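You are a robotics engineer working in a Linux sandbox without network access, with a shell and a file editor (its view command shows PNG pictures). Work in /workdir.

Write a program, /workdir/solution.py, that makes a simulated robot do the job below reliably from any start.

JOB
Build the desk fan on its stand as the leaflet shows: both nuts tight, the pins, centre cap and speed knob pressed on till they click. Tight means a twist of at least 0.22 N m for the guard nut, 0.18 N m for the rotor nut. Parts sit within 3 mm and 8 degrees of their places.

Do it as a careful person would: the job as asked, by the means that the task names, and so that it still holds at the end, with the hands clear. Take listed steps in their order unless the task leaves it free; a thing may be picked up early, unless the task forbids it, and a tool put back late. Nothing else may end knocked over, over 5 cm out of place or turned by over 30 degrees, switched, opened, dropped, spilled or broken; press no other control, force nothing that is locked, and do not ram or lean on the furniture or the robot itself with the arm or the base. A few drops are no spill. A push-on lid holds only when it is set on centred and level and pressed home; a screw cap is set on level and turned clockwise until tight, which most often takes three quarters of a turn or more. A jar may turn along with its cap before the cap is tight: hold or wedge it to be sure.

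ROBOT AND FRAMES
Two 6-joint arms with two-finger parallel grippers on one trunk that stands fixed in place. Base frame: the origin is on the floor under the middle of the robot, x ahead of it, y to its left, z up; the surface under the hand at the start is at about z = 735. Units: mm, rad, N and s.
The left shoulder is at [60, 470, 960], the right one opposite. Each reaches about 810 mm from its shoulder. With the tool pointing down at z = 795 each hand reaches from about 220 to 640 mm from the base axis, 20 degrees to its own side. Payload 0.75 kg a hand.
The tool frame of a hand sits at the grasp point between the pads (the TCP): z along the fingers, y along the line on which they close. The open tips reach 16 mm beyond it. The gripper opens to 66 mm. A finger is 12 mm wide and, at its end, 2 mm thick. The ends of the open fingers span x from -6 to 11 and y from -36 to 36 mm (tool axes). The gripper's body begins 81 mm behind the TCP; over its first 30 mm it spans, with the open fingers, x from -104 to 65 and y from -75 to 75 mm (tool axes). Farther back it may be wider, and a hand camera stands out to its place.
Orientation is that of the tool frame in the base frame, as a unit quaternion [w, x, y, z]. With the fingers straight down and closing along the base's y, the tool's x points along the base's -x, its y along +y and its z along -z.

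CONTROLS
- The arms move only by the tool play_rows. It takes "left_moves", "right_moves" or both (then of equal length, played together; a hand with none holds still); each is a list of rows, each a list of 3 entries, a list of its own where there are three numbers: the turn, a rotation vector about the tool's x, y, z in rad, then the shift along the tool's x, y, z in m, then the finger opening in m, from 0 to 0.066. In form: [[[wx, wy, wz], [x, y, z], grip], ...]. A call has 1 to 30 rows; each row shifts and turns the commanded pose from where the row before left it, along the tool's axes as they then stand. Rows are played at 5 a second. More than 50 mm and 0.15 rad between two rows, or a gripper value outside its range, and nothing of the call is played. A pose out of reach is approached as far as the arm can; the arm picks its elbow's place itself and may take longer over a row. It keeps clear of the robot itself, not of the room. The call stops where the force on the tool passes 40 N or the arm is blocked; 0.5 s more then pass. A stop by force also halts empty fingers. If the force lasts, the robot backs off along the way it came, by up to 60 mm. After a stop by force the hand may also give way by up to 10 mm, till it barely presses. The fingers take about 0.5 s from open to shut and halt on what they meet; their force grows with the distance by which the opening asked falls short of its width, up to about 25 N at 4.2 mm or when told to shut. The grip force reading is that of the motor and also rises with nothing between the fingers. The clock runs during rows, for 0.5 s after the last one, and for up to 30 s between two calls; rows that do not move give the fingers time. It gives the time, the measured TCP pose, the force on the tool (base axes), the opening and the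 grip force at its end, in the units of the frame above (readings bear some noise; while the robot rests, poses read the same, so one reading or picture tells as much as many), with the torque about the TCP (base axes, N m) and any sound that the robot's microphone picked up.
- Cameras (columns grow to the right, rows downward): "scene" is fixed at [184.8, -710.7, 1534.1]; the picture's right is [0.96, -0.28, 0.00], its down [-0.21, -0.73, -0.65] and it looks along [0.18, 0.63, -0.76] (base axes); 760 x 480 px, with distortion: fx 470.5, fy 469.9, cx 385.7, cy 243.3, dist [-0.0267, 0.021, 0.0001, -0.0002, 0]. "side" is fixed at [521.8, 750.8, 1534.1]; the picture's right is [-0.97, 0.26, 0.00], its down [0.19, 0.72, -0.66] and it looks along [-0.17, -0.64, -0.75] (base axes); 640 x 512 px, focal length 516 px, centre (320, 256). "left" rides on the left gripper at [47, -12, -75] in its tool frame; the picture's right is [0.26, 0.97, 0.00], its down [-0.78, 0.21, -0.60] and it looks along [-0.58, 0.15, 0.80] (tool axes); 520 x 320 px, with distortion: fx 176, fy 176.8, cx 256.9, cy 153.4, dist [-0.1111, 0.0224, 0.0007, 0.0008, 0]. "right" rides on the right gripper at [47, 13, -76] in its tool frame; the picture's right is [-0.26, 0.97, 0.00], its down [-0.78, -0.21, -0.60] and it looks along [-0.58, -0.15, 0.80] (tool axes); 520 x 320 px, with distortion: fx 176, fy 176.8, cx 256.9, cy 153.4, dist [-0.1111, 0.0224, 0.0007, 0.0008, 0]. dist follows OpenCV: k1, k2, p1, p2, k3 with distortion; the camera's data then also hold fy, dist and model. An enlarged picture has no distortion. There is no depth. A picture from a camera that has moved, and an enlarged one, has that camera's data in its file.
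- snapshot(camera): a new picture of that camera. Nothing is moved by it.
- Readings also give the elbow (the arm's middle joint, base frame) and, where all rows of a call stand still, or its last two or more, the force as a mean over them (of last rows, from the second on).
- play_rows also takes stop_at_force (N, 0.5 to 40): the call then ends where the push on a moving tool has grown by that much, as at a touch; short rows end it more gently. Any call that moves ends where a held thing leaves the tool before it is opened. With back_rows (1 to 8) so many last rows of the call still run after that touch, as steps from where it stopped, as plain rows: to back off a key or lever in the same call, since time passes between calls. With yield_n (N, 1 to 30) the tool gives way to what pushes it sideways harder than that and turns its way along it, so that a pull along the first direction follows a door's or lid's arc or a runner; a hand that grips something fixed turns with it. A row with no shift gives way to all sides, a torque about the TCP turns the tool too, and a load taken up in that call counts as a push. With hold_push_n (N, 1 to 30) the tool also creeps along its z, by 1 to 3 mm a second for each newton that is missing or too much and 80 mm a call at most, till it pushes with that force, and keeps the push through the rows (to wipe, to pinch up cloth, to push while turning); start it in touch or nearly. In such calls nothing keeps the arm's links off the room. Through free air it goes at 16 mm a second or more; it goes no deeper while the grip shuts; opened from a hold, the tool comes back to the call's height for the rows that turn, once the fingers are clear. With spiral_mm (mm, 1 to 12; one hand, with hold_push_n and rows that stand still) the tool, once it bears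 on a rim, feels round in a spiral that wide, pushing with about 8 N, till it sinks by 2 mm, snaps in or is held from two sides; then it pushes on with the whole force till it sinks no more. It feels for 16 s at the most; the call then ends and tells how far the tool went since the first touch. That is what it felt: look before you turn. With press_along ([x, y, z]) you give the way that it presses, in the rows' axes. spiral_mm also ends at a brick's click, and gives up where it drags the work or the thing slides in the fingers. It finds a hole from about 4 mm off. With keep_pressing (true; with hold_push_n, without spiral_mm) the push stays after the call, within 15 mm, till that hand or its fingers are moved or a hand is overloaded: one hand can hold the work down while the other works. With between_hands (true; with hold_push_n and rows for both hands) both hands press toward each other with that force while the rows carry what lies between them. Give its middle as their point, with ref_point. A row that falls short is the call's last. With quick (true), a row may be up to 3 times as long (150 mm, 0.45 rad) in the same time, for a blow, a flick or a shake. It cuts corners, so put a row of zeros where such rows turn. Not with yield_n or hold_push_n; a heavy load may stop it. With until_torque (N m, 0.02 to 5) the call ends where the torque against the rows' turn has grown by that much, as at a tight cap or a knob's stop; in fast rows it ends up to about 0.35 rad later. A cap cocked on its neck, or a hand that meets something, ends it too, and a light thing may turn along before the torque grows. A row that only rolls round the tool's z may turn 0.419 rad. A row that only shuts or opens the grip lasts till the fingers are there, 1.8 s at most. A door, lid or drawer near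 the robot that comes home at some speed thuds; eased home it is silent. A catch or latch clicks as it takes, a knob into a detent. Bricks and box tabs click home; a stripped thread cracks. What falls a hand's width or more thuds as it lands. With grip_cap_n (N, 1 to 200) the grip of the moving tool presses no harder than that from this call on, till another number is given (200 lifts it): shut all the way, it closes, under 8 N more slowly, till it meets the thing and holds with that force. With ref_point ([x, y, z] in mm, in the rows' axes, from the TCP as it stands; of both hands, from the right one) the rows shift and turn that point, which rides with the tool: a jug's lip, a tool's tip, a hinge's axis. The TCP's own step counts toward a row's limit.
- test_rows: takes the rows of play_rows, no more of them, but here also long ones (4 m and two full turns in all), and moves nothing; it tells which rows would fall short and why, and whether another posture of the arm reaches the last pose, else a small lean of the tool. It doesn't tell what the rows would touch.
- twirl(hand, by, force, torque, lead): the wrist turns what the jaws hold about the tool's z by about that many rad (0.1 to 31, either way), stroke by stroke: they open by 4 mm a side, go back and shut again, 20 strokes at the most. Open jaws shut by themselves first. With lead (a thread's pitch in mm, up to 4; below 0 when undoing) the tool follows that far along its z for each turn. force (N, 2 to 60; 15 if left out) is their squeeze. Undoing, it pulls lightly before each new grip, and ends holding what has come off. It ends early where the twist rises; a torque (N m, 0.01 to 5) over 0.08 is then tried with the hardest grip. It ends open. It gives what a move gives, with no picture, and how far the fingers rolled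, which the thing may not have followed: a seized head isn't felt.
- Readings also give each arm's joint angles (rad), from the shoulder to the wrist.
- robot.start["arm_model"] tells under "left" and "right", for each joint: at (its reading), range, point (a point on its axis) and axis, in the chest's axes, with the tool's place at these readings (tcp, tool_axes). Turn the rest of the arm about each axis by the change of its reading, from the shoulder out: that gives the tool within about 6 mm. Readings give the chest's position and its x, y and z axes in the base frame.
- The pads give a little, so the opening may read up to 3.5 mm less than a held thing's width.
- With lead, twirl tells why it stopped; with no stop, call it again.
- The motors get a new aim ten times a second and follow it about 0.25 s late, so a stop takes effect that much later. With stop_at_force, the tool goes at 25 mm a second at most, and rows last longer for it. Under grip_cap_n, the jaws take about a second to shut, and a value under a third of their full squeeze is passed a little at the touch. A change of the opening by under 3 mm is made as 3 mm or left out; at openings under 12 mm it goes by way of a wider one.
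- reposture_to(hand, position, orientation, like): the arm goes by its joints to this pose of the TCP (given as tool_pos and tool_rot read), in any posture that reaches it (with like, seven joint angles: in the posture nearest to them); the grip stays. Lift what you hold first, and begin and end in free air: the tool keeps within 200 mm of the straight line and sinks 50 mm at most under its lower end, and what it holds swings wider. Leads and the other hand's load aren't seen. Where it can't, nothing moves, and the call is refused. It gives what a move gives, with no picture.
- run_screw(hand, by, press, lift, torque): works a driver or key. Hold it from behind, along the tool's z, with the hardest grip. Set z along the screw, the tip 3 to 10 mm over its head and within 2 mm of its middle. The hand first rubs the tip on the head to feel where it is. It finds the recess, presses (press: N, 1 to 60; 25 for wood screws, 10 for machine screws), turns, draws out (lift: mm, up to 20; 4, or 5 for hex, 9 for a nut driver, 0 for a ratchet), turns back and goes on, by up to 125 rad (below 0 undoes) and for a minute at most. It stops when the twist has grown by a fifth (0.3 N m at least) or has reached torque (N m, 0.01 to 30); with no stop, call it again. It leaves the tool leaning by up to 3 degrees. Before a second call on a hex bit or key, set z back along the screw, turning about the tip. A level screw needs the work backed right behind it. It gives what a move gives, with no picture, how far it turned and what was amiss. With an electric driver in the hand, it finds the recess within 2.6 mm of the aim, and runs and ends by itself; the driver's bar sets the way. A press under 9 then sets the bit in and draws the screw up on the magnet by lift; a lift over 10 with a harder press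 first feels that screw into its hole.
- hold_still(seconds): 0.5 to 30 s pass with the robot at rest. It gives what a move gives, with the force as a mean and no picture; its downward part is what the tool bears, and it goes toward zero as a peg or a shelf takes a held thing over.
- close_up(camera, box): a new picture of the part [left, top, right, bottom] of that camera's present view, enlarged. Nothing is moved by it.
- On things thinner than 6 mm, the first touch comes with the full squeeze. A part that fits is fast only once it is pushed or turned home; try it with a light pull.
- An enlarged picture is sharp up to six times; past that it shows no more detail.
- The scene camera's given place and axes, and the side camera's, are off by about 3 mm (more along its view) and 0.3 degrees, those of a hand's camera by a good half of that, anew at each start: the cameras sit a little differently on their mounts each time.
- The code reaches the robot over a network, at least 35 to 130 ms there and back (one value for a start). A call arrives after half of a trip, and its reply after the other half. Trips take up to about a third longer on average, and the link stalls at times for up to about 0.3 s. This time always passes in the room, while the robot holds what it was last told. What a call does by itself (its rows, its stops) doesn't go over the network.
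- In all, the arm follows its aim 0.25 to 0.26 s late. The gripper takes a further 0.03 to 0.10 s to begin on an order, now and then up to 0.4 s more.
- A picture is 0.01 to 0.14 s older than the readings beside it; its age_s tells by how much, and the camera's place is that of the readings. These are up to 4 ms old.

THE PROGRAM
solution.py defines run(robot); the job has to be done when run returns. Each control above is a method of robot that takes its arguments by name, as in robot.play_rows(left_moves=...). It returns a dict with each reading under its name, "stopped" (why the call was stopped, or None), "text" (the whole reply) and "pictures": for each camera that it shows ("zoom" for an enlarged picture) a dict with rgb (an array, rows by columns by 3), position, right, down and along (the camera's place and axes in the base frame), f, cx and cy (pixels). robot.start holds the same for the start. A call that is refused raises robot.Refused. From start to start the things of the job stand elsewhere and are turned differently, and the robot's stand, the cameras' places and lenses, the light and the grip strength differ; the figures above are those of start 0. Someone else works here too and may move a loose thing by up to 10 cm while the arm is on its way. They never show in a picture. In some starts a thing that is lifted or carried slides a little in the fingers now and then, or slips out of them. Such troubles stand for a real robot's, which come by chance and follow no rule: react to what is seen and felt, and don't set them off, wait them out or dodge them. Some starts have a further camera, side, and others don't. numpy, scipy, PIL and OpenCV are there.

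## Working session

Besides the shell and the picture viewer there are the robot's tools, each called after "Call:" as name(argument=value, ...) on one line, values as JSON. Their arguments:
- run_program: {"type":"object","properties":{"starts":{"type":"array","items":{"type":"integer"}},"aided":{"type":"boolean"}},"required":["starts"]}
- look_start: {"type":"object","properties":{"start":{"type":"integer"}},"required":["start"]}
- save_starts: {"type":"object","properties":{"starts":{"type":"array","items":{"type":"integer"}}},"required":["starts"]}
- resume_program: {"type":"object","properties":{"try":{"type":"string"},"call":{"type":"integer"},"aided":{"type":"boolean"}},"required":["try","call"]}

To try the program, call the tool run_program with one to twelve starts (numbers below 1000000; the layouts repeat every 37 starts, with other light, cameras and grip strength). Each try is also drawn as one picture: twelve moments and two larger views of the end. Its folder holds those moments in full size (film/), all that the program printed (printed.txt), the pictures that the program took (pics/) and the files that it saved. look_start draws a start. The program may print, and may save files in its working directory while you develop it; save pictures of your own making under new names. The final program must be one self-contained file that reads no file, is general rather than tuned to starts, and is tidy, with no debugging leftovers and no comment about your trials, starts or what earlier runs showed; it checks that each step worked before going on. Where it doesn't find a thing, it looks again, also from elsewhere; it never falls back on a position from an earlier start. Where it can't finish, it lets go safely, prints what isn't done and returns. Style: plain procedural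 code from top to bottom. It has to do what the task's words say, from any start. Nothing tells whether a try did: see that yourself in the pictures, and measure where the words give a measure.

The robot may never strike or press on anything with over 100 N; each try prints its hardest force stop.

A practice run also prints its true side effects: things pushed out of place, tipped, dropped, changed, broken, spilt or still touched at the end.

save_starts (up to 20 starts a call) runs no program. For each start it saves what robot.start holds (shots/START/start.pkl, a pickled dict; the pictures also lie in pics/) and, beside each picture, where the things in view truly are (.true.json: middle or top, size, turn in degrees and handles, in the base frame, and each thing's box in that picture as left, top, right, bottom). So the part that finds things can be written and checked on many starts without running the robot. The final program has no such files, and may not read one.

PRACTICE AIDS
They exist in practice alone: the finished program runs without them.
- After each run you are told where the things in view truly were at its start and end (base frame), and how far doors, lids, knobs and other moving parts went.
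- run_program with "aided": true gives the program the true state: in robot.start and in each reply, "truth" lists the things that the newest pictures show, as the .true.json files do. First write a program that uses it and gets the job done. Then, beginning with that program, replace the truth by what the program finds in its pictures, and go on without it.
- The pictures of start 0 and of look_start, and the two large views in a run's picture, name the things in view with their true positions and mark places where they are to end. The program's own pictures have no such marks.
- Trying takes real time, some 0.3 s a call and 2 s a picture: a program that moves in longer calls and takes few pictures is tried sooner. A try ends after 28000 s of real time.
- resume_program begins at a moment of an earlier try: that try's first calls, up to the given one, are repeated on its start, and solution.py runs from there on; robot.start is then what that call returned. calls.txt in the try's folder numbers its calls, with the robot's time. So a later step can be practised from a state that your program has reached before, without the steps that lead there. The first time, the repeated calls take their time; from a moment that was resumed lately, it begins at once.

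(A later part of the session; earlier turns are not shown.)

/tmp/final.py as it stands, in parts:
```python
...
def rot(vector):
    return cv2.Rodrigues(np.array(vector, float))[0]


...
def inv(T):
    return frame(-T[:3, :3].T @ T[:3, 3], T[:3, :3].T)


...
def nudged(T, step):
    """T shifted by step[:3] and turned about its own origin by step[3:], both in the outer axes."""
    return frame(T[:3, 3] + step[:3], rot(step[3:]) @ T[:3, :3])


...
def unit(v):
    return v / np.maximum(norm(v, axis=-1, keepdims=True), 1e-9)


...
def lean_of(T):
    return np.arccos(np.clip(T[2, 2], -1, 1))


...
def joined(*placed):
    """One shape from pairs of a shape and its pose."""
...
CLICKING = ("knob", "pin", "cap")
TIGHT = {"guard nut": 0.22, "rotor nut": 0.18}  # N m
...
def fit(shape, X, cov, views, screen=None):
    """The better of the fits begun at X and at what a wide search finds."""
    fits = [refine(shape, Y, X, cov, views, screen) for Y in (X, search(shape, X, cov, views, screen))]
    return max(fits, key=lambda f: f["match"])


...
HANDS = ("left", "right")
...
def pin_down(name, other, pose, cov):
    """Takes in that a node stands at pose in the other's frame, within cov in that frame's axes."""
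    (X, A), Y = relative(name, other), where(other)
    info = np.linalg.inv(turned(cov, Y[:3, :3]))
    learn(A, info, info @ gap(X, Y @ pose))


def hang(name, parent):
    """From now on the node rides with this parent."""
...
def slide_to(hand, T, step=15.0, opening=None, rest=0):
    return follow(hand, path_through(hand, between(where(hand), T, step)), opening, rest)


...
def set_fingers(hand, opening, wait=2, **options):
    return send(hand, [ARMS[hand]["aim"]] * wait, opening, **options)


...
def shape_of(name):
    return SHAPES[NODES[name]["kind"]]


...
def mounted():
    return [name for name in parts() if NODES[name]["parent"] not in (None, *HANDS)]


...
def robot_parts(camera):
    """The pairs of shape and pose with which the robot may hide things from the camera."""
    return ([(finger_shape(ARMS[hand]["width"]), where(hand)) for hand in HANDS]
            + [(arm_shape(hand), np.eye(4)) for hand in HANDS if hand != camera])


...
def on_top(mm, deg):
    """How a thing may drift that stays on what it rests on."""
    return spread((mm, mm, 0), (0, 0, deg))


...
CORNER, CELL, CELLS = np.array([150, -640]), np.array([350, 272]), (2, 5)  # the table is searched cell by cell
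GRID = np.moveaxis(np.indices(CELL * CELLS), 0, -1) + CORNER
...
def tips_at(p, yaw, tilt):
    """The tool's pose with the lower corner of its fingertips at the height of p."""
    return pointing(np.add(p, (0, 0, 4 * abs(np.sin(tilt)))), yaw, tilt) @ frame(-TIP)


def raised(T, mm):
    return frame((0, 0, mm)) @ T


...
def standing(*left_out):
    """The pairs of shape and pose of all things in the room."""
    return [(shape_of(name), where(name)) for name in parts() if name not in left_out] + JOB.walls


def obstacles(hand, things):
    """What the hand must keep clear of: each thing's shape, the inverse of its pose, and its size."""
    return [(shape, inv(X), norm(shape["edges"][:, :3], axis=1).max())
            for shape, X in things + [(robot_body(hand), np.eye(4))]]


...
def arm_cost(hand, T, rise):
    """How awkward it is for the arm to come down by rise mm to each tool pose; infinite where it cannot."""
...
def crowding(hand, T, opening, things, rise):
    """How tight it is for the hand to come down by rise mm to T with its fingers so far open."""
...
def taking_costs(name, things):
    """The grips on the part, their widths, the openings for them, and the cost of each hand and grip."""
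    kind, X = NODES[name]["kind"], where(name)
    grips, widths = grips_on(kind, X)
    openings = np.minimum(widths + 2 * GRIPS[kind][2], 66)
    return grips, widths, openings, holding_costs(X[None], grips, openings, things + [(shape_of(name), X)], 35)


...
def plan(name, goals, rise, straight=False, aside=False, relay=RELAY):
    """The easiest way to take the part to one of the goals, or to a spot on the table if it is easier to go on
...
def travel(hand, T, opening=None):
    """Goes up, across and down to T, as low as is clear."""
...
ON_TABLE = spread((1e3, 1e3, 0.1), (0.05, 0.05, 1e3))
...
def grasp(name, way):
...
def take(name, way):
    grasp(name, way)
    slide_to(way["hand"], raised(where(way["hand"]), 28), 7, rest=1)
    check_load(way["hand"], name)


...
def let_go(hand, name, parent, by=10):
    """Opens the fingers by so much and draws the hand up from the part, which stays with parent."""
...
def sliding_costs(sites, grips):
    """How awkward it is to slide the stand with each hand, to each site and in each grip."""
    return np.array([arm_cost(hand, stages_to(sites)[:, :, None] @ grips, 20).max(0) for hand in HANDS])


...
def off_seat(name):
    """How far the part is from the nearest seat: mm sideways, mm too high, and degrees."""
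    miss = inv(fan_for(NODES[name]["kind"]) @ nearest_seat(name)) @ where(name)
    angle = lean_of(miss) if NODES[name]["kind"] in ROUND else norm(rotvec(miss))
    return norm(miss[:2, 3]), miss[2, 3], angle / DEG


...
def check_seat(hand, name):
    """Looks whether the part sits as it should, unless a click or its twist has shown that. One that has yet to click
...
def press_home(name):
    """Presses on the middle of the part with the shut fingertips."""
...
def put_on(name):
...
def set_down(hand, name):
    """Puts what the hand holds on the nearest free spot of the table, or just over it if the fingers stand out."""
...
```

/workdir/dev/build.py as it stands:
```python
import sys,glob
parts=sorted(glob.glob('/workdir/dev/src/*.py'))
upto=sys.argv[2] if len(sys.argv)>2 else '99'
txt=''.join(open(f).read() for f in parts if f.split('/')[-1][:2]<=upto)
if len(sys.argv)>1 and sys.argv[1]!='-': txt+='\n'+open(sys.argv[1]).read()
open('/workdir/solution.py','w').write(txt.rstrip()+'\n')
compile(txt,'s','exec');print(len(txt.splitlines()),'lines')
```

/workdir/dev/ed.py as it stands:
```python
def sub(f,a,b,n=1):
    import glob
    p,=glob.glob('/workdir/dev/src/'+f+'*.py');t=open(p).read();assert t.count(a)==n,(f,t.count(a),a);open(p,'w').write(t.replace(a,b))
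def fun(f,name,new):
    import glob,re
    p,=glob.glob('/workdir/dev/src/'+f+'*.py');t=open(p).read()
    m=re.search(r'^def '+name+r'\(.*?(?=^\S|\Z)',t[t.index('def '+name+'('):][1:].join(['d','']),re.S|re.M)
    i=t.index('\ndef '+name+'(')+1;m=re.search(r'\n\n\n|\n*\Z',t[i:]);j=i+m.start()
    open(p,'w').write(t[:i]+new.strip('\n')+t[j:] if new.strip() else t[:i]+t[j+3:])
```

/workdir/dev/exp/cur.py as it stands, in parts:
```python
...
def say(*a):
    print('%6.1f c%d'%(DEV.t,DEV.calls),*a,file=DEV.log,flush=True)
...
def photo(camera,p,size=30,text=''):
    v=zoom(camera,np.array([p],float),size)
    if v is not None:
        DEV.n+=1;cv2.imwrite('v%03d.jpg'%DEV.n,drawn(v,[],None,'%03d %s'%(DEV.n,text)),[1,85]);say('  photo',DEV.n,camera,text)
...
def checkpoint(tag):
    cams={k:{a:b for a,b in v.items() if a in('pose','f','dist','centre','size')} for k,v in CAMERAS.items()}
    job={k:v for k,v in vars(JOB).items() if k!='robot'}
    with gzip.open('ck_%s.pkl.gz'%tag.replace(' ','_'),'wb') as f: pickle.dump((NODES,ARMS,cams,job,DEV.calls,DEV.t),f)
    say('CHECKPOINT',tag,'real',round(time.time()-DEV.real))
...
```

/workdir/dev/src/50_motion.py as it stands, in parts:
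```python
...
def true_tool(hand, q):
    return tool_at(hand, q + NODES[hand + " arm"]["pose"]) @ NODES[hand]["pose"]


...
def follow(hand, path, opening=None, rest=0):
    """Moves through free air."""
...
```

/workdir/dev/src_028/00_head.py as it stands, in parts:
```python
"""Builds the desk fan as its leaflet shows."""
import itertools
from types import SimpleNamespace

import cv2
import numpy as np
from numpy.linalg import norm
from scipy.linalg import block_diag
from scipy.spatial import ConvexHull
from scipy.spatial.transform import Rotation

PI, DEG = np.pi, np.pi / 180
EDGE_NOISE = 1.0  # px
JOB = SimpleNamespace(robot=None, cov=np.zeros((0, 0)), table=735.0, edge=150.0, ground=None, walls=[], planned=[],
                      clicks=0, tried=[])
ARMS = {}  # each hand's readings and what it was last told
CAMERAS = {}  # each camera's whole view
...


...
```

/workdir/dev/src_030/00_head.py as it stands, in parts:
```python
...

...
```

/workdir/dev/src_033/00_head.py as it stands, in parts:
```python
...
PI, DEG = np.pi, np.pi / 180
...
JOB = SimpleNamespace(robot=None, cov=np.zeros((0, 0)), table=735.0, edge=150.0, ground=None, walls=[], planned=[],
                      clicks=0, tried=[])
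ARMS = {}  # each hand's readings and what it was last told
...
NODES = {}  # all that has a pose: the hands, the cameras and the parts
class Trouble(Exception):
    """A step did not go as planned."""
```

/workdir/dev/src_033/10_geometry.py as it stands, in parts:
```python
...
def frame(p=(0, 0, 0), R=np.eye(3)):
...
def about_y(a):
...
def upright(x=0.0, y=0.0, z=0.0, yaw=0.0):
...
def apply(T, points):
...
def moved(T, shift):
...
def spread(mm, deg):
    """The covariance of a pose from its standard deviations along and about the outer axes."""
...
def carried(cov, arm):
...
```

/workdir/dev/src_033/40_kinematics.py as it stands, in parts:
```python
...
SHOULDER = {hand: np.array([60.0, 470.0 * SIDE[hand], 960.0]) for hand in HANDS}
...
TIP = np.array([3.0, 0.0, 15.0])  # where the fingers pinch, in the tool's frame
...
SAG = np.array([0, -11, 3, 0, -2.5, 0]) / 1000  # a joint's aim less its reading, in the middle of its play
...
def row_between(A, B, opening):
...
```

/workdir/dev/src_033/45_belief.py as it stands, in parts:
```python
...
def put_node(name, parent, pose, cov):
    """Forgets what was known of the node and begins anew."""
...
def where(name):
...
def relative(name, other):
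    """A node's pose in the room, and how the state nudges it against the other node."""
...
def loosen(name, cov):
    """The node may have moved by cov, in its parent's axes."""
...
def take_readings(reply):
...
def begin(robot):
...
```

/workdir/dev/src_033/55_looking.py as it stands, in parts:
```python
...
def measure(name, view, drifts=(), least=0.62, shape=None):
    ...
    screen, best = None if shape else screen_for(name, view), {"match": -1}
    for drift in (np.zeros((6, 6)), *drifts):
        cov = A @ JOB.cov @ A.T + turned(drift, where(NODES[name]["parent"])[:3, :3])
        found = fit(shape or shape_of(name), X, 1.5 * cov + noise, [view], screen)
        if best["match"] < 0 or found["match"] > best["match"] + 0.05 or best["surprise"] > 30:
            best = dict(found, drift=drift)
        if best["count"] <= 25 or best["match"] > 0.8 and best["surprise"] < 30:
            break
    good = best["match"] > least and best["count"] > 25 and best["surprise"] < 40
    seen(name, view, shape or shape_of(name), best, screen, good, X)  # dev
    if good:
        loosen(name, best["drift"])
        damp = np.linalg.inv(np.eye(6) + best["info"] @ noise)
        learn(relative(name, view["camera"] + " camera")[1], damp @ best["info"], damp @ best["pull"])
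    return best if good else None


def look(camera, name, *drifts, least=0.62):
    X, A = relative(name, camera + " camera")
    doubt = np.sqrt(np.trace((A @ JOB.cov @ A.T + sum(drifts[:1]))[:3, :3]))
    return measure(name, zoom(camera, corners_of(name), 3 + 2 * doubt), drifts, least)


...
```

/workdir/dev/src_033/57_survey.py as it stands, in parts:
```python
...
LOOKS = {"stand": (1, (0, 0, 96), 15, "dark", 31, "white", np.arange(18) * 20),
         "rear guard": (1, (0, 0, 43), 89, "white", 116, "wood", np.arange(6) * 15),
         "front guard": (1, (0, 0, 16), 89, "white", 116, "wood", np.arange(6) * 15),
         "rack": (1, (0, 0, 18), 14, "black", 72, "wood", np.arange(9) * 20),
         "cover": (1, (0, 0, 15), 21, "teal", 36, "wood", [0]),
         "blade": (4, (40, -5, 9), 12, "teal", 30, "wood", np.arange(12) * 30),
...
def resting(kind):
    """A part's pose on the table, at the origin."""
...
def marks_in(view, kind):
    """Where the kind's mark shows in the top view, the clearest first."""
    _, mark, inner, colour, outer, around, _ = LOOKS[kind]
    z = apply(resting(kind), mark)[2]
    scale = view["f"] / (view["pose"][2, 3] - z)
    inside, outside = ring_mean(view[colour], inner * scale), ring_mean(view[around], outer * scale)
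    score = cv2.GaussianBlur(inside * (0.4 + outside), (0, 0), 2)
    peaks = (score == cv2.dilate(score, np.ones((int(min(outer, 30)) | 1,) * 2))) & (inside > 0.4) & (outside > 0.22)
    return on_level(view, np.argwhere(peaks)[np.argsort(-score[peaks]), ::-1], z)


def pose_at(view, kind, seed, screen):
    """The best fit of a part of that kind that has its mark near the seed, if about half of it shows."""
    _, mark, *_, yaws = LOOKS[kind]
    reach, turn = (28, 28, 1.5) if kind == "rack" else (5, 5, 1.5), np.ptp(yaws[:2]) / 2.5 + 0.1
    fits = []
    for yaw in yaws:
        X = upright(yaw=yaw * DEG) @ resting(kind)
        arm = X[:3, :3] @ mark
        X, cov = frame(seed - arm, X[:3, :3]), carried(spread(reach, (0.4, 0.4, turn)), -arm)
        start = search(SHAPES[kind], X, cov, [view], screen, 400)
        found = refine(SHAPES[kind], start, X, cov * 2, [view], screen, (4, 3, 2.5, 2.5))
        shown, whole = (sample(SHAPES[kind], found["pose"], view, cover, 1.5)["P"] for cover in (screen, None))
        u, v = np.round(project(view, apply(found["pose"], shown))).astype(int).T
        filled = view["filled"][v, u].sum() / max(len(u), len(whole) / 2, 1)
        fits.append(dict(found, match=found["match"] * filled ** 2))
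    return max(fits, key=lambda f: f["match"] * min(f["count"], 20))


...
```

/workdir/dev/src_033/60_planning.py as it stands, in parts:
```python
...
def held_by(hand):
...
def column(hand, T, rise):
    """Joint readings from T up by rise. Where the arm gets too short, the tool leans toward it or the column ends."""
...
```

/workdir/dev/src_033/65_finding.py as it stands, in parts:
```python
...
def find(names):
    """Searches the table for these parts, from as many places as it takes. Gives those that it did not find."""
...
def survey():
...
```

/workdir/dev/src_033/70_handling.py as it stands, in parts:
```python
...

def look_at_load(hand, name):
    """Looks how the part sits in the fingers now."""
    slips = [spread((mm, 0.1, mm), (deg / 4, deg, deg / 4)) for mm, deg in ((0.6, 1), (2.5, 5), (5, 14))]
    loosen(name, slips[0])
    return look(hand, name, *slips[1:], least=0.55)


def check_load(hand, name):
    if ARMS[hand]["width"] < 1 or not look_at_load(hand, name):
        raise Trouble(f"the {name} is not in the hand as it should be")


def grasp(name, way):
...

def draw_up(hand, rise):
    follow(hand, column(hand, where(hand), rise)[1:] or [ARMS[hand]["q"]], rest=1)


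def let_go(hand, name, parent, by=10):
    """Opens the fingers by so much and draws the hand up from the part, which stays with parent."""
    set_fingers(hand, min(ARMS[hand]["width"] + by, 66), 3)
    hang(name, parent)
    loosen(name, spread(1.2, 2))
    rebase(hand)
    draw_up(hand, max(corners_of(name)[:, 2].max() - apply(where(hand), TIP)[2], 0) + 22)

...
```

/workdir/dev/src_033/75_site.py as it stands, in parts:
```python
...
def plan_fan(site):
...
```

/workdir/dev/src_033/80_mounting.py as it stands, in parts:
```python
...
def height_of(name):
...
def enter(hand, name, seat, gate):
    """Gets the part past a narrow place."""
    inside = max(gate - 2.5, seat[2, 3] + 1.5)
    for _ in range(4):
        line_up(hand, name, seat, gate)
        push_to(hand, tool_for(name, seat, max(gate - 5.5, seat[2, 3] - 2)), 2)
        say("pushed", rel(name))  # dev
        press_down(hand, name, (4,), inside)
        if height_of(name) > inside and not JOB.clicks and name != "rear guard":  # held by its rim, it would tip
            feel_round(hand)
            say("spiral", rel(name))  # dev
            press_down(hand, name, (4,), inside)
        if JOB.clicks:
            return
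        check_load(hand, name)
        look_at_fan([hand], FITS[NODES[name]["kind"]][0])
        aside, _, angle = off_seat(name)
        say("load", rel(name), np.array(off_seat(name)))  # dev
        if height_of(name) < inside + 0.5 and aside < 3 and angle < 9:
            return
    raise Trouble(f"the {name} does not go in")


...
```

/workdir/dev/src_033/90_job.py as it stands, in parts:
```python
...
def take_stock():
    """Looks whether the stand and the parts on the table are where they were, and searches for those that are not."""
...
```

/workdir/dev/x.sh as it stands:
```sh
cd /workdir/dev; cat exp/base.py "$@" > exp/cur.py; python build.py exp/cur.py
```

```bash
cd /workdir; cp -r dev/src dev/src_040; cat > /tmp/e.py <<'E'
import sys;sys.path.insert(0,'dev')
from ed import *
# lint
sub('55','''    X, A = relative(name, camera + " camera")
    doubt''','''    A = relative(name, camera + " camera")[1]
    doubt''')
# c: hidden load
sub('55','''    good = best["match"] > least and best["count"] > 25 and best["surprise"] < 40
''','''    NODES[name]["hidden"] = best["count"] <= 25
    good = best["match"] > least and best["count"] > 25 and best["surprise"] < 40
''')
fun('70','look_at_load','''
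def look_at_load(hand, name):
    """Looks how the part sits in the fingers now. One that is held far from its middle tips more easily."""
    arm = NODES[name]["pose"][:3, 3] - TIP
    slips = [carried(spread((mm, 0.1, mm), (deg / (2 if norm(arm) > 70 else 4), deg, deg / 4)), arm)
             for mm, deg in ((0.6, 1), (2.5, 5), (5, 14))]
    loosen(name, slips[0])
    return look(hand, name, *slips[1:], least=0.55)
''')
fun('70','check_load','''
def check_load(hand, name):
    if ARMS[hand]["width"] < 1 or not (look_at_load(hand, name) or NODES[name].get("hidden")):
        raise Trouble(f"the {name} is not in the hand as it should be")
''')
sub('80','''        if height_of(name) < inside + 0.5 and aside < 3 and angle < 9:
''','''        if height_of(name) < inside + 0.5 and aside < 3 + max(inside - height_of(name), 0) / 4 and angle < 9:
''')
# b: closed loop rise
fun('70','draw_up','''
def draw_up(hand, rise):
    """Raises the hand. An arm that is still pressing down needs more than one go, unless it holds something."""
    top = where(hand)[2, 3] + rise
    for _ in range(1 if held_by(hand) else 3):
        path = column(hand, where(hand), top - where(hand)[2, 3])[1:] or [ARMS[hand]["q"]]
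        follow(hand, path, rest=1)
        if where(hand)[2, 3] > true_tool(hand, path[-1])[2, 3] - 8:
            break
        say("LOW", where(hand)[2, 3] - top)  # dev
''')
# g: pins on their heads
fun('57','resting','''
def restings(kind):
    """How a part may rest on the table, at the origin. A pin lies, or stands on its head after a fall."""
    if kind == "pin":
        return [frame((0, 0, JOB.table + 6.45), about_y(PI / 2)), frame((0, 0, JOB.table + 11.6), about_y(PI))]
    return [upright(z=JOB.table)]


def trial_poses(kind):
    """The poses from which a part is searched for, with its mark over the origin."""
    _, mark, *_, yaws = LOOKS[kind]
    usual, *others = (moved(X, -apply(X, mark) * (1, 1, 0)) for X in restings(kind))
    return [upright(yaw=yaw * DEG) @ usual for yaw in yaws] + others * JOB.fallen
''')
sub('57','z = apply(resting(kind), mark)[2]','z = apply(restings(kind)[0], mark)[2]')
sub('57','''    for yaw in yaws:
        X = upright(yaw=yaw * DEG) @ resting(kind)
        arm = X[:3, :3] @ mark
''','''    for X in trial_poses(kind):
        arm = X[:3, :3] @ mark
''')
E
sed -n 1,12p dev/src/00_head.py >/dev/null; grep -n "resting" dev/src/*.py; sed -n 60,96p dev/src/40_kinematics.py
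```

```text
dev/src/57_survey.py:73:def resting(kind):
dev/src/57_survey.py:81:    z = apply(resting(kind), mark)[2]
dev/src/57_survey.py:95:        X = upright(yaw=yaw * DEG) @ resting(kind)
dev/src/65_finding.py:14:    X, rest = where(name), resting(NODES[name]["kind"])
def pointing(p, yaw=0.0, tilt=0.0):
    """A tool pose with the fingers down; at yaw 0 they close along y, and tilt swings them toward +x."""
    return frame(p, about_z(yaw) @ about_y(PI - tilt))


def read_pose(reply, hand):
    w, x, y, z = reply[hand + "_tool_rot"]
    return frame(reply[hand + "_tool_pos"], Rotation.from_quat([x, y, z, w]).as_matrix())


def read_joints(reply, hand):
    return np.delete(np.array(reply[hand + "_joint angles"], float), 2)


def row_between(A, B, opening):
    step = inv(A) @ B
    return [rotvec(step).tolist(), (step[:3, 3] / 1000).tolist(), float(np.clip(opening, 0, 66)) / 1000]


def finger_corners(opening, side):
    sections = ((16, -1.2, 8.4, -0.2, 2), (-20, -13.4, 15.8, 2.9, 16), (-42, -27, 26, 4.5, 24), (-81, -27, 26, 5, 24))
    return np.array([(x, side * (opening / 2 + y), z) for z, x0, x1, y0, y1 in sections
                     for x in (x0, x1) for y in (y0, y1)])


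def finger_shape(opening):
    """The fingers as their own camera sees them: two solids, and the outline of their tips."""
    shape = new_shape()
    for side in (-1, 1):
        planes = np.unique(ConvexHull(finger_corners(opening, side)).equations.round(6), axis=0)
        shape["blocks"].append(planes * [1, 1, 1, -1])
        line = np.array([(15.76, 15.7, -20), (8.38, 0.22, 16.16), (-1.13, -0.3, 14.73), (-15.07, 3.44, -25)])
        line = (line + (0, opening / 2, 0)) * (1, side, 1)
        add_edges(shape, line[:-1], line[1:])
    return shape
```

```bash
cd /workdir; python - <<'E'
t=open('/tmp/e.py').read()
t=t.replace('''    usual, *others = (moved(X, -apply(X, mark) * (1, 1, 0)) for X in restings(kind))
    return [upright(yaw=yaw * DEG) @ usual for yaw in yaws] + others * JOB.fallen
''','''    usual, *others = (moved(X, -apply(X, mark) * (1, 1, 0)) for X in restings(kind))
    return [upright(yaw=yaw * DEG) @ usual for yaw in yaws] + others
''')
t+='''
sub('57',"""        fits.append(dict(found, match=found["match"] * filled ** 2))
""","""        fits.append(dict(found, match=found["match"] * filled ** 2 * (0.85 if is_upside_down(X) else 1)))
""")
sub('10','def spread(mm, deg):','def is_upside_down(T):\\n    return lean_of(T) > 135 * DEG\\n\\n\\ndef spread(mm, deg):')
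fun('65','rest_on_table',"""
def rest_on_table(name):
    \\"\\"\\"Takes in that the part rests on the table.\\"\\"\\"
    X = where(name)
    rest = min(restings(NODES[name]["kind"]), key=lambda Y: abs(lean_of(Y) - lean_of(X)))
    lying = abs(rest[2, 2]) < 0.5
    tip = np.cross(X[:3, 2], unit(X[:3, 2] * [1, 1, 0]) if lying else rest[:3, 2])
    loosen(name, spread(abs(rest[2, 3] - X[2, 3]), norm(tip) / DEG) * (norm(tip) > 6 * DEG))
    pose = frame((*X[:2, 3], rest[2, 3]), rot(tip) @ X[:3, :3])
    pin_down(name, None, pose, spread((1e3, 1e3, 0.2), (2, 2, 1e3)) if lying else ON_TABLE)
    NODES[name]["rest"] = where(name)
""")
sub('65',"""    middle, screen = frame(apply(X, mark)), joined(*robot_parts(camera))
""","""    middle, screen = apply(X, mark) * (1, 1, 0), joined(*robot_parts(camera))
""")
sub('65',"""    best = max((fit(shape, middle @ upright(yaw=yaw * DEG) @ inv(middle) @ X, cov, [view], screen) for yaw in yaws),
""","""    best = max((fit(shape, moved(Y, middle), cov, [view], screen) for Y in trial_poses(NODES[name]["kind"])),
""")
sub('60',"""    if lean_of(X) > 45 * DEG:
""","""    if is_upside_down(X):
        grips = [(inv(X) @ tips_at((*X[:2, 3], JOB.table + 3), turn, tilts[-1]), width) for turn in turns]
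    elif lean_of(X) > 45 * DEG:
""")
fun('60','free_spots',"""
def free_spots(name, X):
    \\"\\"\\"Poses in which the part could rest on the table the way it does at X, and what each adds to the cost.\\"\\"\\"
    free = JOB.ground.copy()
    for shape, Y in standing(name) + JOB.planned:
        cv2.fillConvexPoly(free, footprint(shape, Y), 0)
    (v, u), radius = cv2.minEnclosingCircle(footprint(shape_of(name), X))
    middle = np.r_[CORNER + (u, v), 0]
    room = cv2.distanceTransform(free, cv2.DIST_L2, 3)[::25, ::25] - radius
    places, room = np.c_[GRID[::25, ::25][room > 14], np.zeros((room > 14).sum())], room[room > 14]
    turns = np.array([upright(yaw=k * PI / 6) @ moved(X, -middle) for k in range(12)])
    detour = 0.001 * norm((places - where(name)[:3, 3])[:, :2], axis=1) + 0.02 * np.maximum(40 - room, 0)
    return (frame(places)[:, None] @ turns).reshape(-1, 4, 4), np.repeat(detour, len(turns))
""")
sub('60','spots, detour = free_spots(name)','spots, detour = free_spots(name, NODES[name]["rest"])')
fun('85','set_down','')
fun('70','put_down',"""
def lower(hand, name, X):
    travel(hand, raised(X @ inv(NODES[name]["pose"]), 18))
    look_at_load(hand, name)
    for _ in range(4):
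        slide_to(hand, raised(X @ inv(NODES[name]["pose"]), -1.5), 4, rest=1)
        if where(name)[2, 3] - X[2, 3] < 0.7:
            break


def put_down(hand, name, X):
    lower(hand, name, X)
    let_go(hand, name, None)
    rest_on_table(name)
    look(hand, name, on_top(6, 20))


def spot_for(hand, name, X):
    \\"\\"\\"The nearest free spot where the hand can leave its part the way it rests at X, or just over such a spot if the
    fingers stand out; None if there is none.\\"\\"\\"
    spots, detour = free_spots(name, X)
    grip, things = inv(NODES[name]["pose"]), obstacles(hand, standing(name) + JOB.planned)
    cost = arm_cost(hand, spots @ grip, 35) + detour
    for lift, k in itertools.product((0, 3, 6, 10, 16), np.argsort(cost)[:min(200, np.isfinite(cost).sum())]):
        T = raised(spots[k], lift) @ grip
        if arm_cost(hand, T, 35) < np.inf and crowding(hand, T, min(ARMS[hand]["width"] + 12, 66), things, 35) < 6:
            return raised(spots[k], lift)
    return None


def touching_table(name, turn):
    \\"\\"\\"The part's pose once it is turned by this rotation vector and lowered till it touches the table.\\"\\"\\"
    X = nudged(where(name), np.r_[0, 0, 0, turn])
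    return raised(X, JOB.table - apply(X, shape_of(name)["edges"][:, :3])[:, 2].min())


def lay_down(name):
    \\"\\"\\"Takes a pin that stands on its head with the hand leaning one way, and lays it down leaning the other way.\\"\\"\\"
    way = easiest_grip(name, 0)
    take(name, way)
    spot = spot_for(way["hand"], name, touching_table(name, 76 * DEG * where(way["hand"])[:3, 1]))
    if spot is None:
        raise Trouble(f"no room to lay the {name} down")
    put_down(way["hand"], name, spot)
""")
sub('70',"""    for k in range(4):
        way = plan(""","""    if is_upside_down(where(name)):
        lay_down(name)
    for k in range(4):
        way = plan(""")
sub('60','def footprint(shape, X):',"""def easiest_grip(name, onward):
    \\"\\"\\"The best way to take the part; onward gives what else each hand and grip will cost.\\"\\"\\"
    grips, widths, openings, taking = taking_costs(name, standing(name))
    cost = taking + onward(grips)
    if cost.min() == np.inf:
        raise Trouble(f"no way to take hold of the {name}")
    h, _, g = np.unravel_index(cost.argmin(), cost.shape)
    return {"hand": HANDS[h], "grip": grips[g], "width": widths[g], "opening": openings[g]}


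def footprint(shape, X):""")
sub('70','easiest_grip(name, 0)','easiest_grip(name, lambda grips: 0)')
sub('75',"""    grips, widths, openings, taking = taking_costs("stand", standing("stand"))
    cost = taking + sliding_costs(site[None], grips)
    if cost.min() == np.inf:
        raise Trouble("no way to slide the stand")
    h, _, g = np.unravel_index(cost.argmin(), cost.shape)
    hand = HANDS[h]
    grasp("stand", {"hand": hand, "grip": grips[g], "width": widths[g], "opening": openings[g]})
""","""    way = easiest_grip("stand", lambda grips: sliding_costs(site[None], grips))
    hand = way["hand"]
    grasp("stand", way)
""")
sub('75','raised(X @ grips[g], 7)','raised(X @ way["grip"], 7)')
sub('75','< widths[g] - 7','< way["width"] - 7')
sub('75','set_fingers(hand, openings[g], 3)','set_fingers(hand, way["opening"], 3)')
sub('85','def free_hands():',"""def set_down(hand, name):
    \\"\\"\\"Puts what the hand holds on the table, the way it rested before; failing that, lowers it there as it is.\\"\\"\\"
    for X, leave in ((NODES[name]["rest"], put_down), (touching_table(name, (0, 0, 0)), lower)):
        spot = spot_for(hand, name, X)
        if spot is not None:
            return leave(hand, name, spot)
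    raise Trouble(f"no room to put the {name} down")


def free_hands():""")
# d: press first
sub('80',"""    check_seat(hand, name)
    for _ in range(2):
        if kind in CLICKING and not JOB.clicks:
            check_seat(press_home(name), name)
    if kind in CLICKING and not JOB.clicks:
        hang(name, None)
        raise Trouble(f"the {name} did not click")
""","""    check_seat(hand, name)


def click_on(name):
    if name not in mounted():
        put_on(name)
    for _ in range(2):
        if not JOB.clicks:
            check_seat(press_home(name), name)
    if not JOB.clicks:
        if off_seat(name)[1] > 4.5:  # it has not caught yet, so it can be taken off again
            hang(name, None)
        raise Trouble(f"the {name} did not click")
""")
sub('90','(screw_on if name in TIGHT else put_on)(name)','(screw_on if name in TIGHT else click_on if NODES[name]["kind"] in CLICKING else put_on)(name)')
'''
open('/tmp/e.py','w').write(t)
E
python /tmp/e.py && python dev/final.py /tmp/f.py; grep -v "  see " runs/031_start78/log.txt | grep -B28 -A22 -m1 "did not click" | cut -c1-150
```

```text
1341.3 c1529 bear 7 [ 0.7  0.  22.3] [-0.6  -2.03 -3.91]
1345.7 c1541 DONE pin 2 rel [-67.69 -73.98 144.95] [ 1.3 -1.3 16.6] [ 0.54 -0.25  1.76] [True, False, False]
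1345.7 c1541 CHECKPOINT pin 2 real 3046
1345.7 c1541 ===== pin 3
1345.7 c1541 PLAN pin 3 right cost 9.71 True [237.  49. 881.] tilt [30. 63.]
1371.1 c1544 SEARCH pin 3 right 0.8436356461943662 68.0 [-1.29  0.61 -1.79  0.    0.    0.  ]
1377.9 c1550 grip pin 3 11.0 [-1.1  -1.18 -0.36]
1401.6 c1583 lined up True pin 3 rel [ 67.    74.58 161.83] [ -0.   -0.1 -87.5]
1403.4 c1584 pushed pin 3 rel [ 69.33  72.52 158.13] [  0.1  -0.8 -86.9]
1404.6 c1585 bear 4 [ 0.3 -5.5  9.7] [-0.09 -0.14 -0.34]
1408.2 c1586   < play_rows stopped in row 5 (right hand): it sank and bears again, or is held from two sides; the commanded pose is now the measured o
1408.2 c1586 spiral pin 3 rel [ 66.8   73.9  151.23] [  0.7  -0.8 -87.6]
1408.2 c1589 load pin 3 rel [ 66.2   74.03 150.85] [ -0.   -1.1 -87.8] [0.54 5.3  0.99]
1410.3 c1590 down pin 3 rel [ 66.9   74.07 150.8 ] [ -0.9  -0.1 -87. ]
1411.7 c1591 bear 7 [ 2.   2.2 12.2] [-0.73 -0.75 -1.26]
1416.1 c1603 DONE pin 3 rel [ 66.04  74.45 150.53] [  0.4   0.8 -87.1] [0.66 4.96 0.81] [True, True, True]
1416.1 c1603 PLAN press right cost 0.14 15.000000000000018
1436.3 c1616 down [-0.21  0.7   1.57]
1438.1 c1617 bear 7 [ 1.4  4.3 12.6] [-0.67 -1.41 -0.32]
1439.3 c1618 bear 11 [-0.2  1.8 16.4] [-0.45 -2.67 -0.93]
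1440.5 c1619 bear 15 [ 1.5  4.2 22.4] [ 0.46 -5.47 -2.19]
1443.7 c1630 DONE pin 3 rel [ 66.75  74.22 149.56] [  1.5  -0.9 -87.8] [0.1  3.99 1.48] [True, True, True]
1443.7 c1630 PLAN press right cost 0.14 15.000000000000018
1451.5 c1636 down [0.89 1.01 1.42]
1452.7 c1637 bear 7 [-3.5 -7.3  9.8] [-0.8  -1.39 -0.54]
1453.9 c1638 bear 11 [ 0.4  1.1 18. ] [-0.2  -1.96 -0.89]
1455.0 c1639 bear 15 [-4.  -8.5 19.5] [ 0.59 -4.4  -1.47]
1458.2 c1650 DONE pin 3 rel [ 66.71  74.23 148.78] [  1.8   0.  -90.2] [0.1  3.21 1.54] [True, True, True]
1458.2 c1650 TROUBLE the pin 3 did not click
1470.6 c1662 GONE []
1470.6 c1662 MISSING []
1470.6 c1662 PLAN pin 3 left cost 0.13 True [237.  48. 881.] tilt [2. 0.]
1484.3 c1672 grip pin 3 11.2 [-0.17  0.26  0.02]
1487.4 c1680 SEARCH stand scene 0.3252555547011402 678.3434039414319 [-23.91 -49.94   0.08   0.01  -0.01   0.99]
1487.4 c1681 SEARCH stand side 0.4168072314200888 662.5933007171782 [-7.3   2.81 -0.71 -0.   -0.   -1.7 ]
1500.1 c1693 SEARCH stand scene 0.3694345985304051 669.8700436553792 [-12.85 -24.68  -0.02  -0.01   0.01  -2.97]
1500.1 c1694 SEARCH stand side 0.441893077889668 663.1019691141686 [-10.69   1.38  -0.72   0.     0.01  -0.05]
1517.5 c1709 lined up True pin 3 rel [ 66.26  73.9  162.17] [ -0.6   0.3 -87. ]
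1519.3 c1710 pushed pin 3 rel [ 66.89  74.4  157.2 ] [ -0.3   0.2 -87.2]
1520.2 c1711 bear 4 [ 1.5 -4.6 11.3] [0. 0. 0.]
1537.0 c1712   < play_rows None ['the left tool went since the first touch: [-0.3, -0.4, -0.8]']
1539.2 c1713 spiral pin 3 rel [ 69.31  83.15 156.04] [  0.6  -0.6 -87.3]
1539.2 c1716 load pin 3 rel [ 66.98  82.28 156.24] [  5.8  -0.5 -86.6] [10.28 10.67  5.22]
1547.9 c1726 lined up True pin 3 rel [ 73.58  75.05 161.99] [  0.2  -0.  -90.1]
1549.8 c1727 pushed pin 3 rel [ 72.07  73.5  157.58] [ -0.5   0.  -90.3]
1550.7 c1728 bear 4 [-1.4  1.6  7.5] [ 0.04 -0.01  0.  ]
1567.5 c1729   < play_rows None ['the left tool went since the first touch: [0.6, -1.0, -1.9]']
1569.7 c1730 spiral pin 3 rel [ 71.94  73.83 155.61] [ -0.2  -0.4 -89.8]
1569.7 c1733 load pin 3 rel [ 74.77  73.32 156.15] [ 17.6  -0.7 -91.2] [ 3.57 10.57 15.69]
1581.5 c1744 lined up False pin 3 rel [ 69.66  73.97 162.82] [  0.   -0.1 -88. ]
1583.3 c1745 pushed pin 3 rel [ 68.05  72.01 154.67] [ -0.3  -0.2 -87.2]Traceback (most recent call last):
  File "/tmp/e.py", line 106, in <module>
    fun('85','set_down','')
    ~~~^^^^^^^^^^^^^^^^^^^^
  File "/workdir/dev/ed.py", line 7, in fun
    m=re.search(r'^def '+name+r'\(.*?(?=^\S|\Z)',t[t.index('def '+name+'('):][1:].join(['d','']),re.S|re.M)
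                                                   ~~~~~~~^^^^^^^^^^^^^^^^^
ValueError: substring not found
```

```bash
cd /workdir; rm -r dev/src; cp -r dev/src_040 dev/src; sed -i "s/fun('85','set_down','')/fun('90','set_down','')/; s/sub('85','def free_hands/sub('90','def free_hands/" /tmp/e.py; python /tmp/e.py && python dev/final.py /tmp/f.py; grep -n "CHECKPOINT pin 3\|CHECKPOINT front" runs/033_start18/log.txt; sed -n '1549,1560p' runs/033_start18/calls.txt; grep -n "c155[0-9]\|c156[0-9]" runs/033_start18/log.txt | cut -c1-150 | head; cat dev/exp/r1.py
```

```text
unused ['run']
unused in lay_down {'grips'}
2274 lines
961:1081.2 c1276 CHECKPOINT front guard real 1997
1172:1309.2 c1540 CHECKPOINT pin 3 real 2600
1549 1332.7 s play_rows
1550 1332.7 s close_up
1551 1340.2 s play_rows
1552 1341.2 s play_rows
1553 1342.5 s play_rows
1554 1343.5 s play_rows
1555 1344.9 s play_rows
1556 1346.2 s play_rows
1557 1349.0 s play_rows
1558 1349.0 s close_up
1559 1349.6 s close_up
1560 1350.1 s close_up
1178:1332.7 c1550   see 889 right pin 4 m0.89 n80 s1  [0.6 0.2 1.6] [ 1.   0.1 -0.5]
1179:1340.2 c1551   < play_rows stopped in row 30 (right hand): the held thing left the tool; the commanded pose is now the measured one []
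1180:1340.2 c1551 TROUBLE the right arm was stopped: stopped in row 30 (right hand): the held thing left the tool; the commanded pose is now the measu
1181:1349.0 c1558   see 890 scene stand m0.78 n218 s1  [ 0.   1.1 -0.4] [ 0.  -0.1 -0. ]
1182:1349.0 c1559   see 891 side stand m0.79 n289 s0  [ 0.5  0.8 -1.5] [ 0.  0. -0.]
1183:1349.0 c1560   see 892 scene front guard m0.77 n635 s11  [-0.1 -1.   0.1] [ 0. -0.  0.]
1184:1349.0 c1561   see 893 side front guard m0.78 n633 s6  [-0.4 -1.   0.8] [0. 0. 0.]
1185:1349.0 c1562   see 894 scene cap m0.97 n71 s0  [ 0.  -0.6  0.5] [ 0.1  0.  -1.2]
1186:1349.0 c1562 GONE ['pin 4']
def resume(robot,path,steps):
    restore(robot,path)
    for name in steps:
        say('=====',name);attempt(carry_out,name);checkpoint(name)
    free_hands()
def main(robot): resume(robot,'/workdir/runs/028_start41/ck_front_guard.pkl.gz',STEPS[-5:])
```

```bash
cd /workdir; python - <<'E'
import sys;sys.path.insert(0,'dev')
from ed import *
sub('70','easiest_grip(name, lambda grips: 0)','easiest_grip(name, lambda _: 0)')
E
cat > dev/exp/e21.py <<'E'
# how do parts land when they leave the fingers on the way?
def main(robot):
    begin(robot);survey();checkpoint('survey');plan_fan(where('stand'))
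    rng=np.random.default_rng(int(abs(where('stand')[0,3])*100))
    for name in ['pin 1','blade 1','knob','spacer','rotor nut','cap','hub','blade 2','cover','pin 2','guard nut']:
        try:
            say('=====',name)
            way=easiest_grip(name,lambda g:0);hand=way['hand'];take(name,way)
            spots,detour=free_spots(name,NODES[name]['rest']);grip=inv(NODES[name]['pose'])
            free=JOB.ground.copy()
            for shape,Y in standing(name): cv2.fillConvexPoly(free,footprint(shape,Y),0)
            D=cv2.distanceTransform(free,cv2.DIST_L2,3);uv=np.int32(spots[:,:2,3]-CORNER)
            c=arm_cost(hand,spots@grip,150)-0.05*np.minimum(D[uv[:,0],uv[:,1]],90)
            X=spots[c.argmin()];h=rng.uniform(50,160);T=raised(X@grip,h)
            d=unit(np.cross((0,0,1),T[:3,3]-SHOULDER[hand]))
            travel(hand,moved(T,-d*90))
            w=ARMS[hand]['width'];P=[moved(T,d*s) for s in (-90,-60,-30,0,30,60)];rows=[]
            for k,(A,B) in enumerate(zip(P,P[1:])): rows.append(row_between(A,B,0 if k<2 else w+6))
            r=robot.play_rows(**{hand+'_moves':rows});take_readings(r);ARMS[hand]['aim']=ARMS[hand]['q']+SAG;ARMS[hand]['opening']=w+6
            robot.hold_still(seconds=1.5)
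            say('DROP',name,round(h))
            photo(hand,X[:3,3],70,name+' h%d'%h)
            put_node(name,None,X,spread(20,5))
            free_hands()
            photo('scene',X[:3,3],70,name)
            if find([name]): say('LOST',name);del NODES[name]
            else: say('FOUND',name,where(name)[:3,3]-X[:3,3],lean_of(where(name))/DEG)
            if name in NODES and is_upside_down(where(name)): lay_down(name);say('LAID')
        except Exception as e:
            say('TROUBLE',traceback.format_exc())
            try: free_hands();take_stock()
            except Exception as e: say('TROUBLE2',e)
E
dev/x.sh exp/e21.py
```

```text
2404 lines
```

Call:
run_program(starts=[0,3,5,8], aided=true)

```text
start 0: the program ran to its end; ended at 482 s after 606 calls; force stops 0; side effects: none; picture: runs/041_start0/film.png
truly, at the start (base frame, mm): fan stand middle [450.0, 25.0, 818.0], turned -94.0 degrees; rear guard middle [512.0, 266.0, 757.0], turned -5.0 degrees; brass spacer middle [333.0, 172.0, 740.0], turned -119.0 degrees; rotor hub middle [255.0, 195.0, 744.0], turned -121.0 degrees; fan blade middle [299.0, -197.0, 748.0], turned 170.0 degrees; fan blade middle [242.0, -32.0, 748.0], turned 174.0 degrees; fan blade middle [267.0, -298.0, 748.0], turned 94.0 degrees; fan blade middle [345.0, -300.0, 748.0], turned -135.0 degrees; hub cover middle [338.0, 239.0, 742.0], turned 80.0 degrees; front guard middle [502.0, -240.0, 768.0], turned 81.0 degrees; guard nut middle [270.0, 80.0, 741.0], turned -67.0 degrees; rotor nut middle [401.0, 478.0, 745.0], turned -86.0 degrees; guard pin middle [356.0, -120.0, 742.0], turned -12.0 degrees; guard pin middle [294.0, -439.0, 742.0], turned -80.0 degrees; guard pin middle [223.0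, -367.0, 742.0], turned -114.0 degrees; guard pin middle [453.0, -434.0, 742.0], turned -142.0 degrees
truly, at the end (base frame, mm): fan stand middle [450.0, 25.0, 818.0], turned -94.0 degrees; rear guard middle [512.0, 266.0, 757.0], turned -5.0 degrees; brass spacer middle [549.0, 412.0, 744.0], turned -59.0 degrees; rotor hub middle [289.0, 419.0, 744.0], turned -91.0 degrees; fan blade middle [299.0, -188.0, 748.0], turned 140.0 degrees; fan blade middle [242.0, -32.0, 748.0], turned 174.0 degrees; fan blade middle [596.0, -390.0, 748.0], turned 93.0 degrees; fan blade middle [345.0, -300.0, 748.0], turned -135.0 degrees; hub cover middle [316.0, 206.0, 742.0], turned 80.0 degrees; front guard middle [502.0, -240.0, 768.0], turned 81.0 degrees; guard nut middle [244.0, 34.0, 741.0], turned -67.0 degrees; rotor nut middle [466.0, 435.0, 745.0], turned -113.0 degrees; guard pin middle [356.0, -120.0, 742.0], turned -12.0 degrees; guard pin middle [320.0, -245.0, 742.0], turned -53.0 degrees; guard pin middle [520.0, -396.0, 741.0], turned -112.0 degrees; guard pin middle [453.0, -434.0, 742.0], turned -142.0 degrees

start 3: the program ran to its end; ended at 388 s after 464 calls; force stops 0; side effects: none; picture: runs/041_start3/film.png
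truly, at the start (base frame, mm): fan stand middle [552.0, 16.0, 818.0], turned -102.0 degrees; rear guard middle [588.0, 244.0, 757.0], turned -90.0 degrees; brass spacer middle [493.0, -114.0, 740.0], turned -95.0 degrees; rotor hub middle [307.0, 154.0, 744.0], turned 88.0 degrees; fan blade middle [327.0, 16.0, 748.0], turned -17.0 degrees; fan blade middle [336.0, -99.0, 748.0], turned 9.0 degrees; fan blade middle [263.0, -195.0, 748.0], turned 88.0 degrees; fan blade middle [383.0, -226.0, 748.0], turned 41.0 degrees; hub cover middle [341.0, 327.0, 742.0], turned -105.0 degrees; front guard middle [552.0, -277.0, 768.0], turned -3.0 degrees; guard nut middle [394.0, 98.0, 741.0], turned -178.0 degrees; rotor nut middle [389.0, 224.0, 745.0], turned 58.0 degrees; guard pin middle [409.0, -301.0, 742.0], turned -111.0 degrees; guard pin middle [508.0, -436.0, 742.0], turned 148.0 degrees; guard pin middle [268.0, -311.0, 742.0], turned -7.0 degrees; guard pin middle [294.0, -275.0, 742.0], turned -80.0 degrees
truly, at the end (base frame, mm): fan stand middle [552.0, 16.0, 818.0], turned -102.0 degrees; rear guard middle [588.0, 244.0, 757.0], turned -90.0 degrees; brass spacer middle [324.0, -235.0, 740.0], turned -68.0 degrees; rotor hub middle [631.0, 393.0, 744.0], turned -95.0 degrees; fan blade middle [327.0, 16.0, 748.0], turned -17.0 degrees; fan blade middle [325.0, -144.0, 748.0], turned -22.0 degrees; fan blade middle [423.0, -94.0, 748.0], turned -32.0 degrees; fan blade middle [383.0, -226.0, 748.0], turned 41.0 degrees; hub cover middle [353.0, 313.0, 742.0], turned -107.0 degrees; front guard middle [552.0, -277.0, 768.0], turned -3.0 degrees; guard nut middle [388.0, 142.0, 741.0], turned -174.0 degrees; rotor nut middle [400.0, 259.0, 749.0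], turned 171.0 degrees; guard pin middle [409.0, -301.0, 742.0], turned -111.0 degrees; guard pin middle [508.0, -436.0, 742.0], turned 148.0 degrees; guard pin middle [301.0, -320.0, 742.0], turned -40.0 degrees; guard pin middle [447.0, -162.0, 742.0], turned -70.0 degrees

start 5: the program ran to its end; ended at 570 s after 665 calls; force stops 0; side effects: none; picture: runs/041_start5/film.png
truly, at the start (base frame, mm): fan stand middle [463.0, 79.0, 818.0], turned -89.0 degrees; rear guard middle [539.0, 296.0, 757.0], turned -178.0 degrees; brass spacer middle [512.0, 511.0, 740.0], turned 9.0 degrees; rotor hub middle [310.0, 401.0, 744.0], turned 155.0 degrees; fan blade middle [325.0, -45.0, 748.0], turned 80.0 degrees; fan blade middle [604.0, -52.0, 748.0], turned -14.0 degrees; fan blade middle [292.0, -176.0, 748.0], turned -85.0 degrees; fan blade middle [514.0, -346.0, 748.0], turned -74.0 degrees; hub cover middle [270.0, 230.0, 742.0], turned 150.0 degrees; front guard middle [535.0, -190.0, 768.0], turned -90.0 degrees; guard nut middle [305.0, 102.0, 741.0], turned -175.0 degrees; rotor nut middle [385.0, 225.0, 745.0], turned 25.0 degrees; guard pin middle [383.0, -144.0, 742.0], turned 20.0 degrees; guard pin middle [347.0, -259.0, 742.0], turned -177.0 degrees; guard pin middle [290.0, -248.0, 742.0], turned -139.0 degrees; guard pin middle [414.0, -42.0, 742.0], turned -26.0 degrees
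truly, at the end (base frame, mm): fan stand middle [463.0, 79.0, 818.0], turned -89.0 degrees; rear guard middle [539.0, 296.0, 757.0], turned -178.0 degrees; brass spacer middle [475.0, 466.0, 740.0], turned 10.0 degrees; rotor hub middle [370.0, 376.0, 744.0], turned 177.0 degrees; fan blade middle [325.0, -45.0, 748.0], turned 80.0 degrees; fan blade middle [704.0, -211.0, 748.0], turned -43.0 degrees; fan blade middle [292.0, -176.0, 748.0], turned -85.0 degrees; fan blade middle [626.0, -338.0, 748.0], turned -44.0 degrees; hub cover middle [346.0, 450.0, 742.0], turned 28.0 degrees; front guard middle [535.0, -190.0, 768.0], turned -90.0 degrees; guard nut middle [555.0, 432.0, 741.0], turned -106.0 degrees; rotor nut middle [277.0, 131.0, 749.0], turned 106.0 degrees; guard pin middle [383.0, -144.0, 742.0], turned 20.0 degrees; guard pin middle [320.0, -297.0, 742.0], turned 138.0 degrees; guard pin middle [344.0, -208.0, 748.0], turned 106.0 degrees; guard pin middle [414.0, -42.0, 742.0], turned -26.0 degrees

start 8: the program ran to its end; ended at 438 s after 449 calls; force stops 0; side effects: none; picture: runs/041_start8/film.png
truly, at the start (base frame, mm): fan stand middle [601.0, 117.0, 818.0], turned 82.0 degrees; rear guard middle [611.0, 362.0, 757.0], turned -179.0 degrees; brass spacer middle [491.0, 425.0, 740.0], turned -102.0 degrees; rotor hub middle [418.0, 283.0, 744.0], turned -119.0 degrees; fan blade middle [319.0, -33.0, 748.0], turned 82.0 degrees; fan blade middle [609.0, -68.0, 748.0], turned 32.0 degrees; fan blade middle [392.0, -243.0, 748.0], turned -126.0 degrees; fan blade middle [408.0, -90.0, 748.0], turned -160.0 degrees; hub cover middle [364.0, 469.0, 742.0], turned -10.0 degrees; front guard middle [631.0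, -227.0, 768.0], turned -87.0 degrees; guard nut middle [434.0, 176.0, 741.0], turned -67.0 degrees; rotor nut middle [338.0, 148.0, 745.0], turned 122.0 degrees; guard pin middle [478.0, -443.0, 742.0], turned -161.0 degrees; guard pin middle [489.0, -246.0, 742.0], turned 147.0 degrees; guard pin middle [323.0, -112.0, 742.0], turned 91.0 degrees; guard pin middle [394.0, -330.0, 742.0], turned 59.0 degrees
truly, at the end (base frame, mm): fan stand middle [601.0, 117.0, 818.0], turned 82.0 degrees; rear guard middle [611.0, 362.0, 757.0], turned -179.0 degrees; brass spacer middle [452.0, 392.0, 740.0], turned -98.0 degrees; rotor hub middle [458.0, 268.0, 744.0], turned -119.0 degrees; fan blade middle [319.0, -33.0, 748.0], turned 82.0 degrees; fan blade middle [612.0, -62.0, 748.0], turned 61.0 degrees; fan blade middle [383.0, -237.0, 748.0], turned -155.0 degrees; fan blade middle [408.0, -90.0, 748.0], turned -160.0 degrees; hub cover middle [385.0, 409.0, 742.0], turned -11.0 degrees; front guard middle [631.0, -227.0, 768.0], turned -87.0 degrees; guard nut middle [363.0, 189.0, 741.0], turned -55.0 degrees; rotor nut middle [414.0, 118.0, 745.0], turned 124.0 degrees; guard pin middle [430.0, -163.0, 742.0], turned 148.0 degrees; guard pin middle [660.0, -387.0, 742.0], turned -18.0 degrees; guard pin middle [323.0, -112.0, 742.0], turned 91.0 degrees; guard pin middle [394.0, -330.0, 742.0], turned 59.0 degrees
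```

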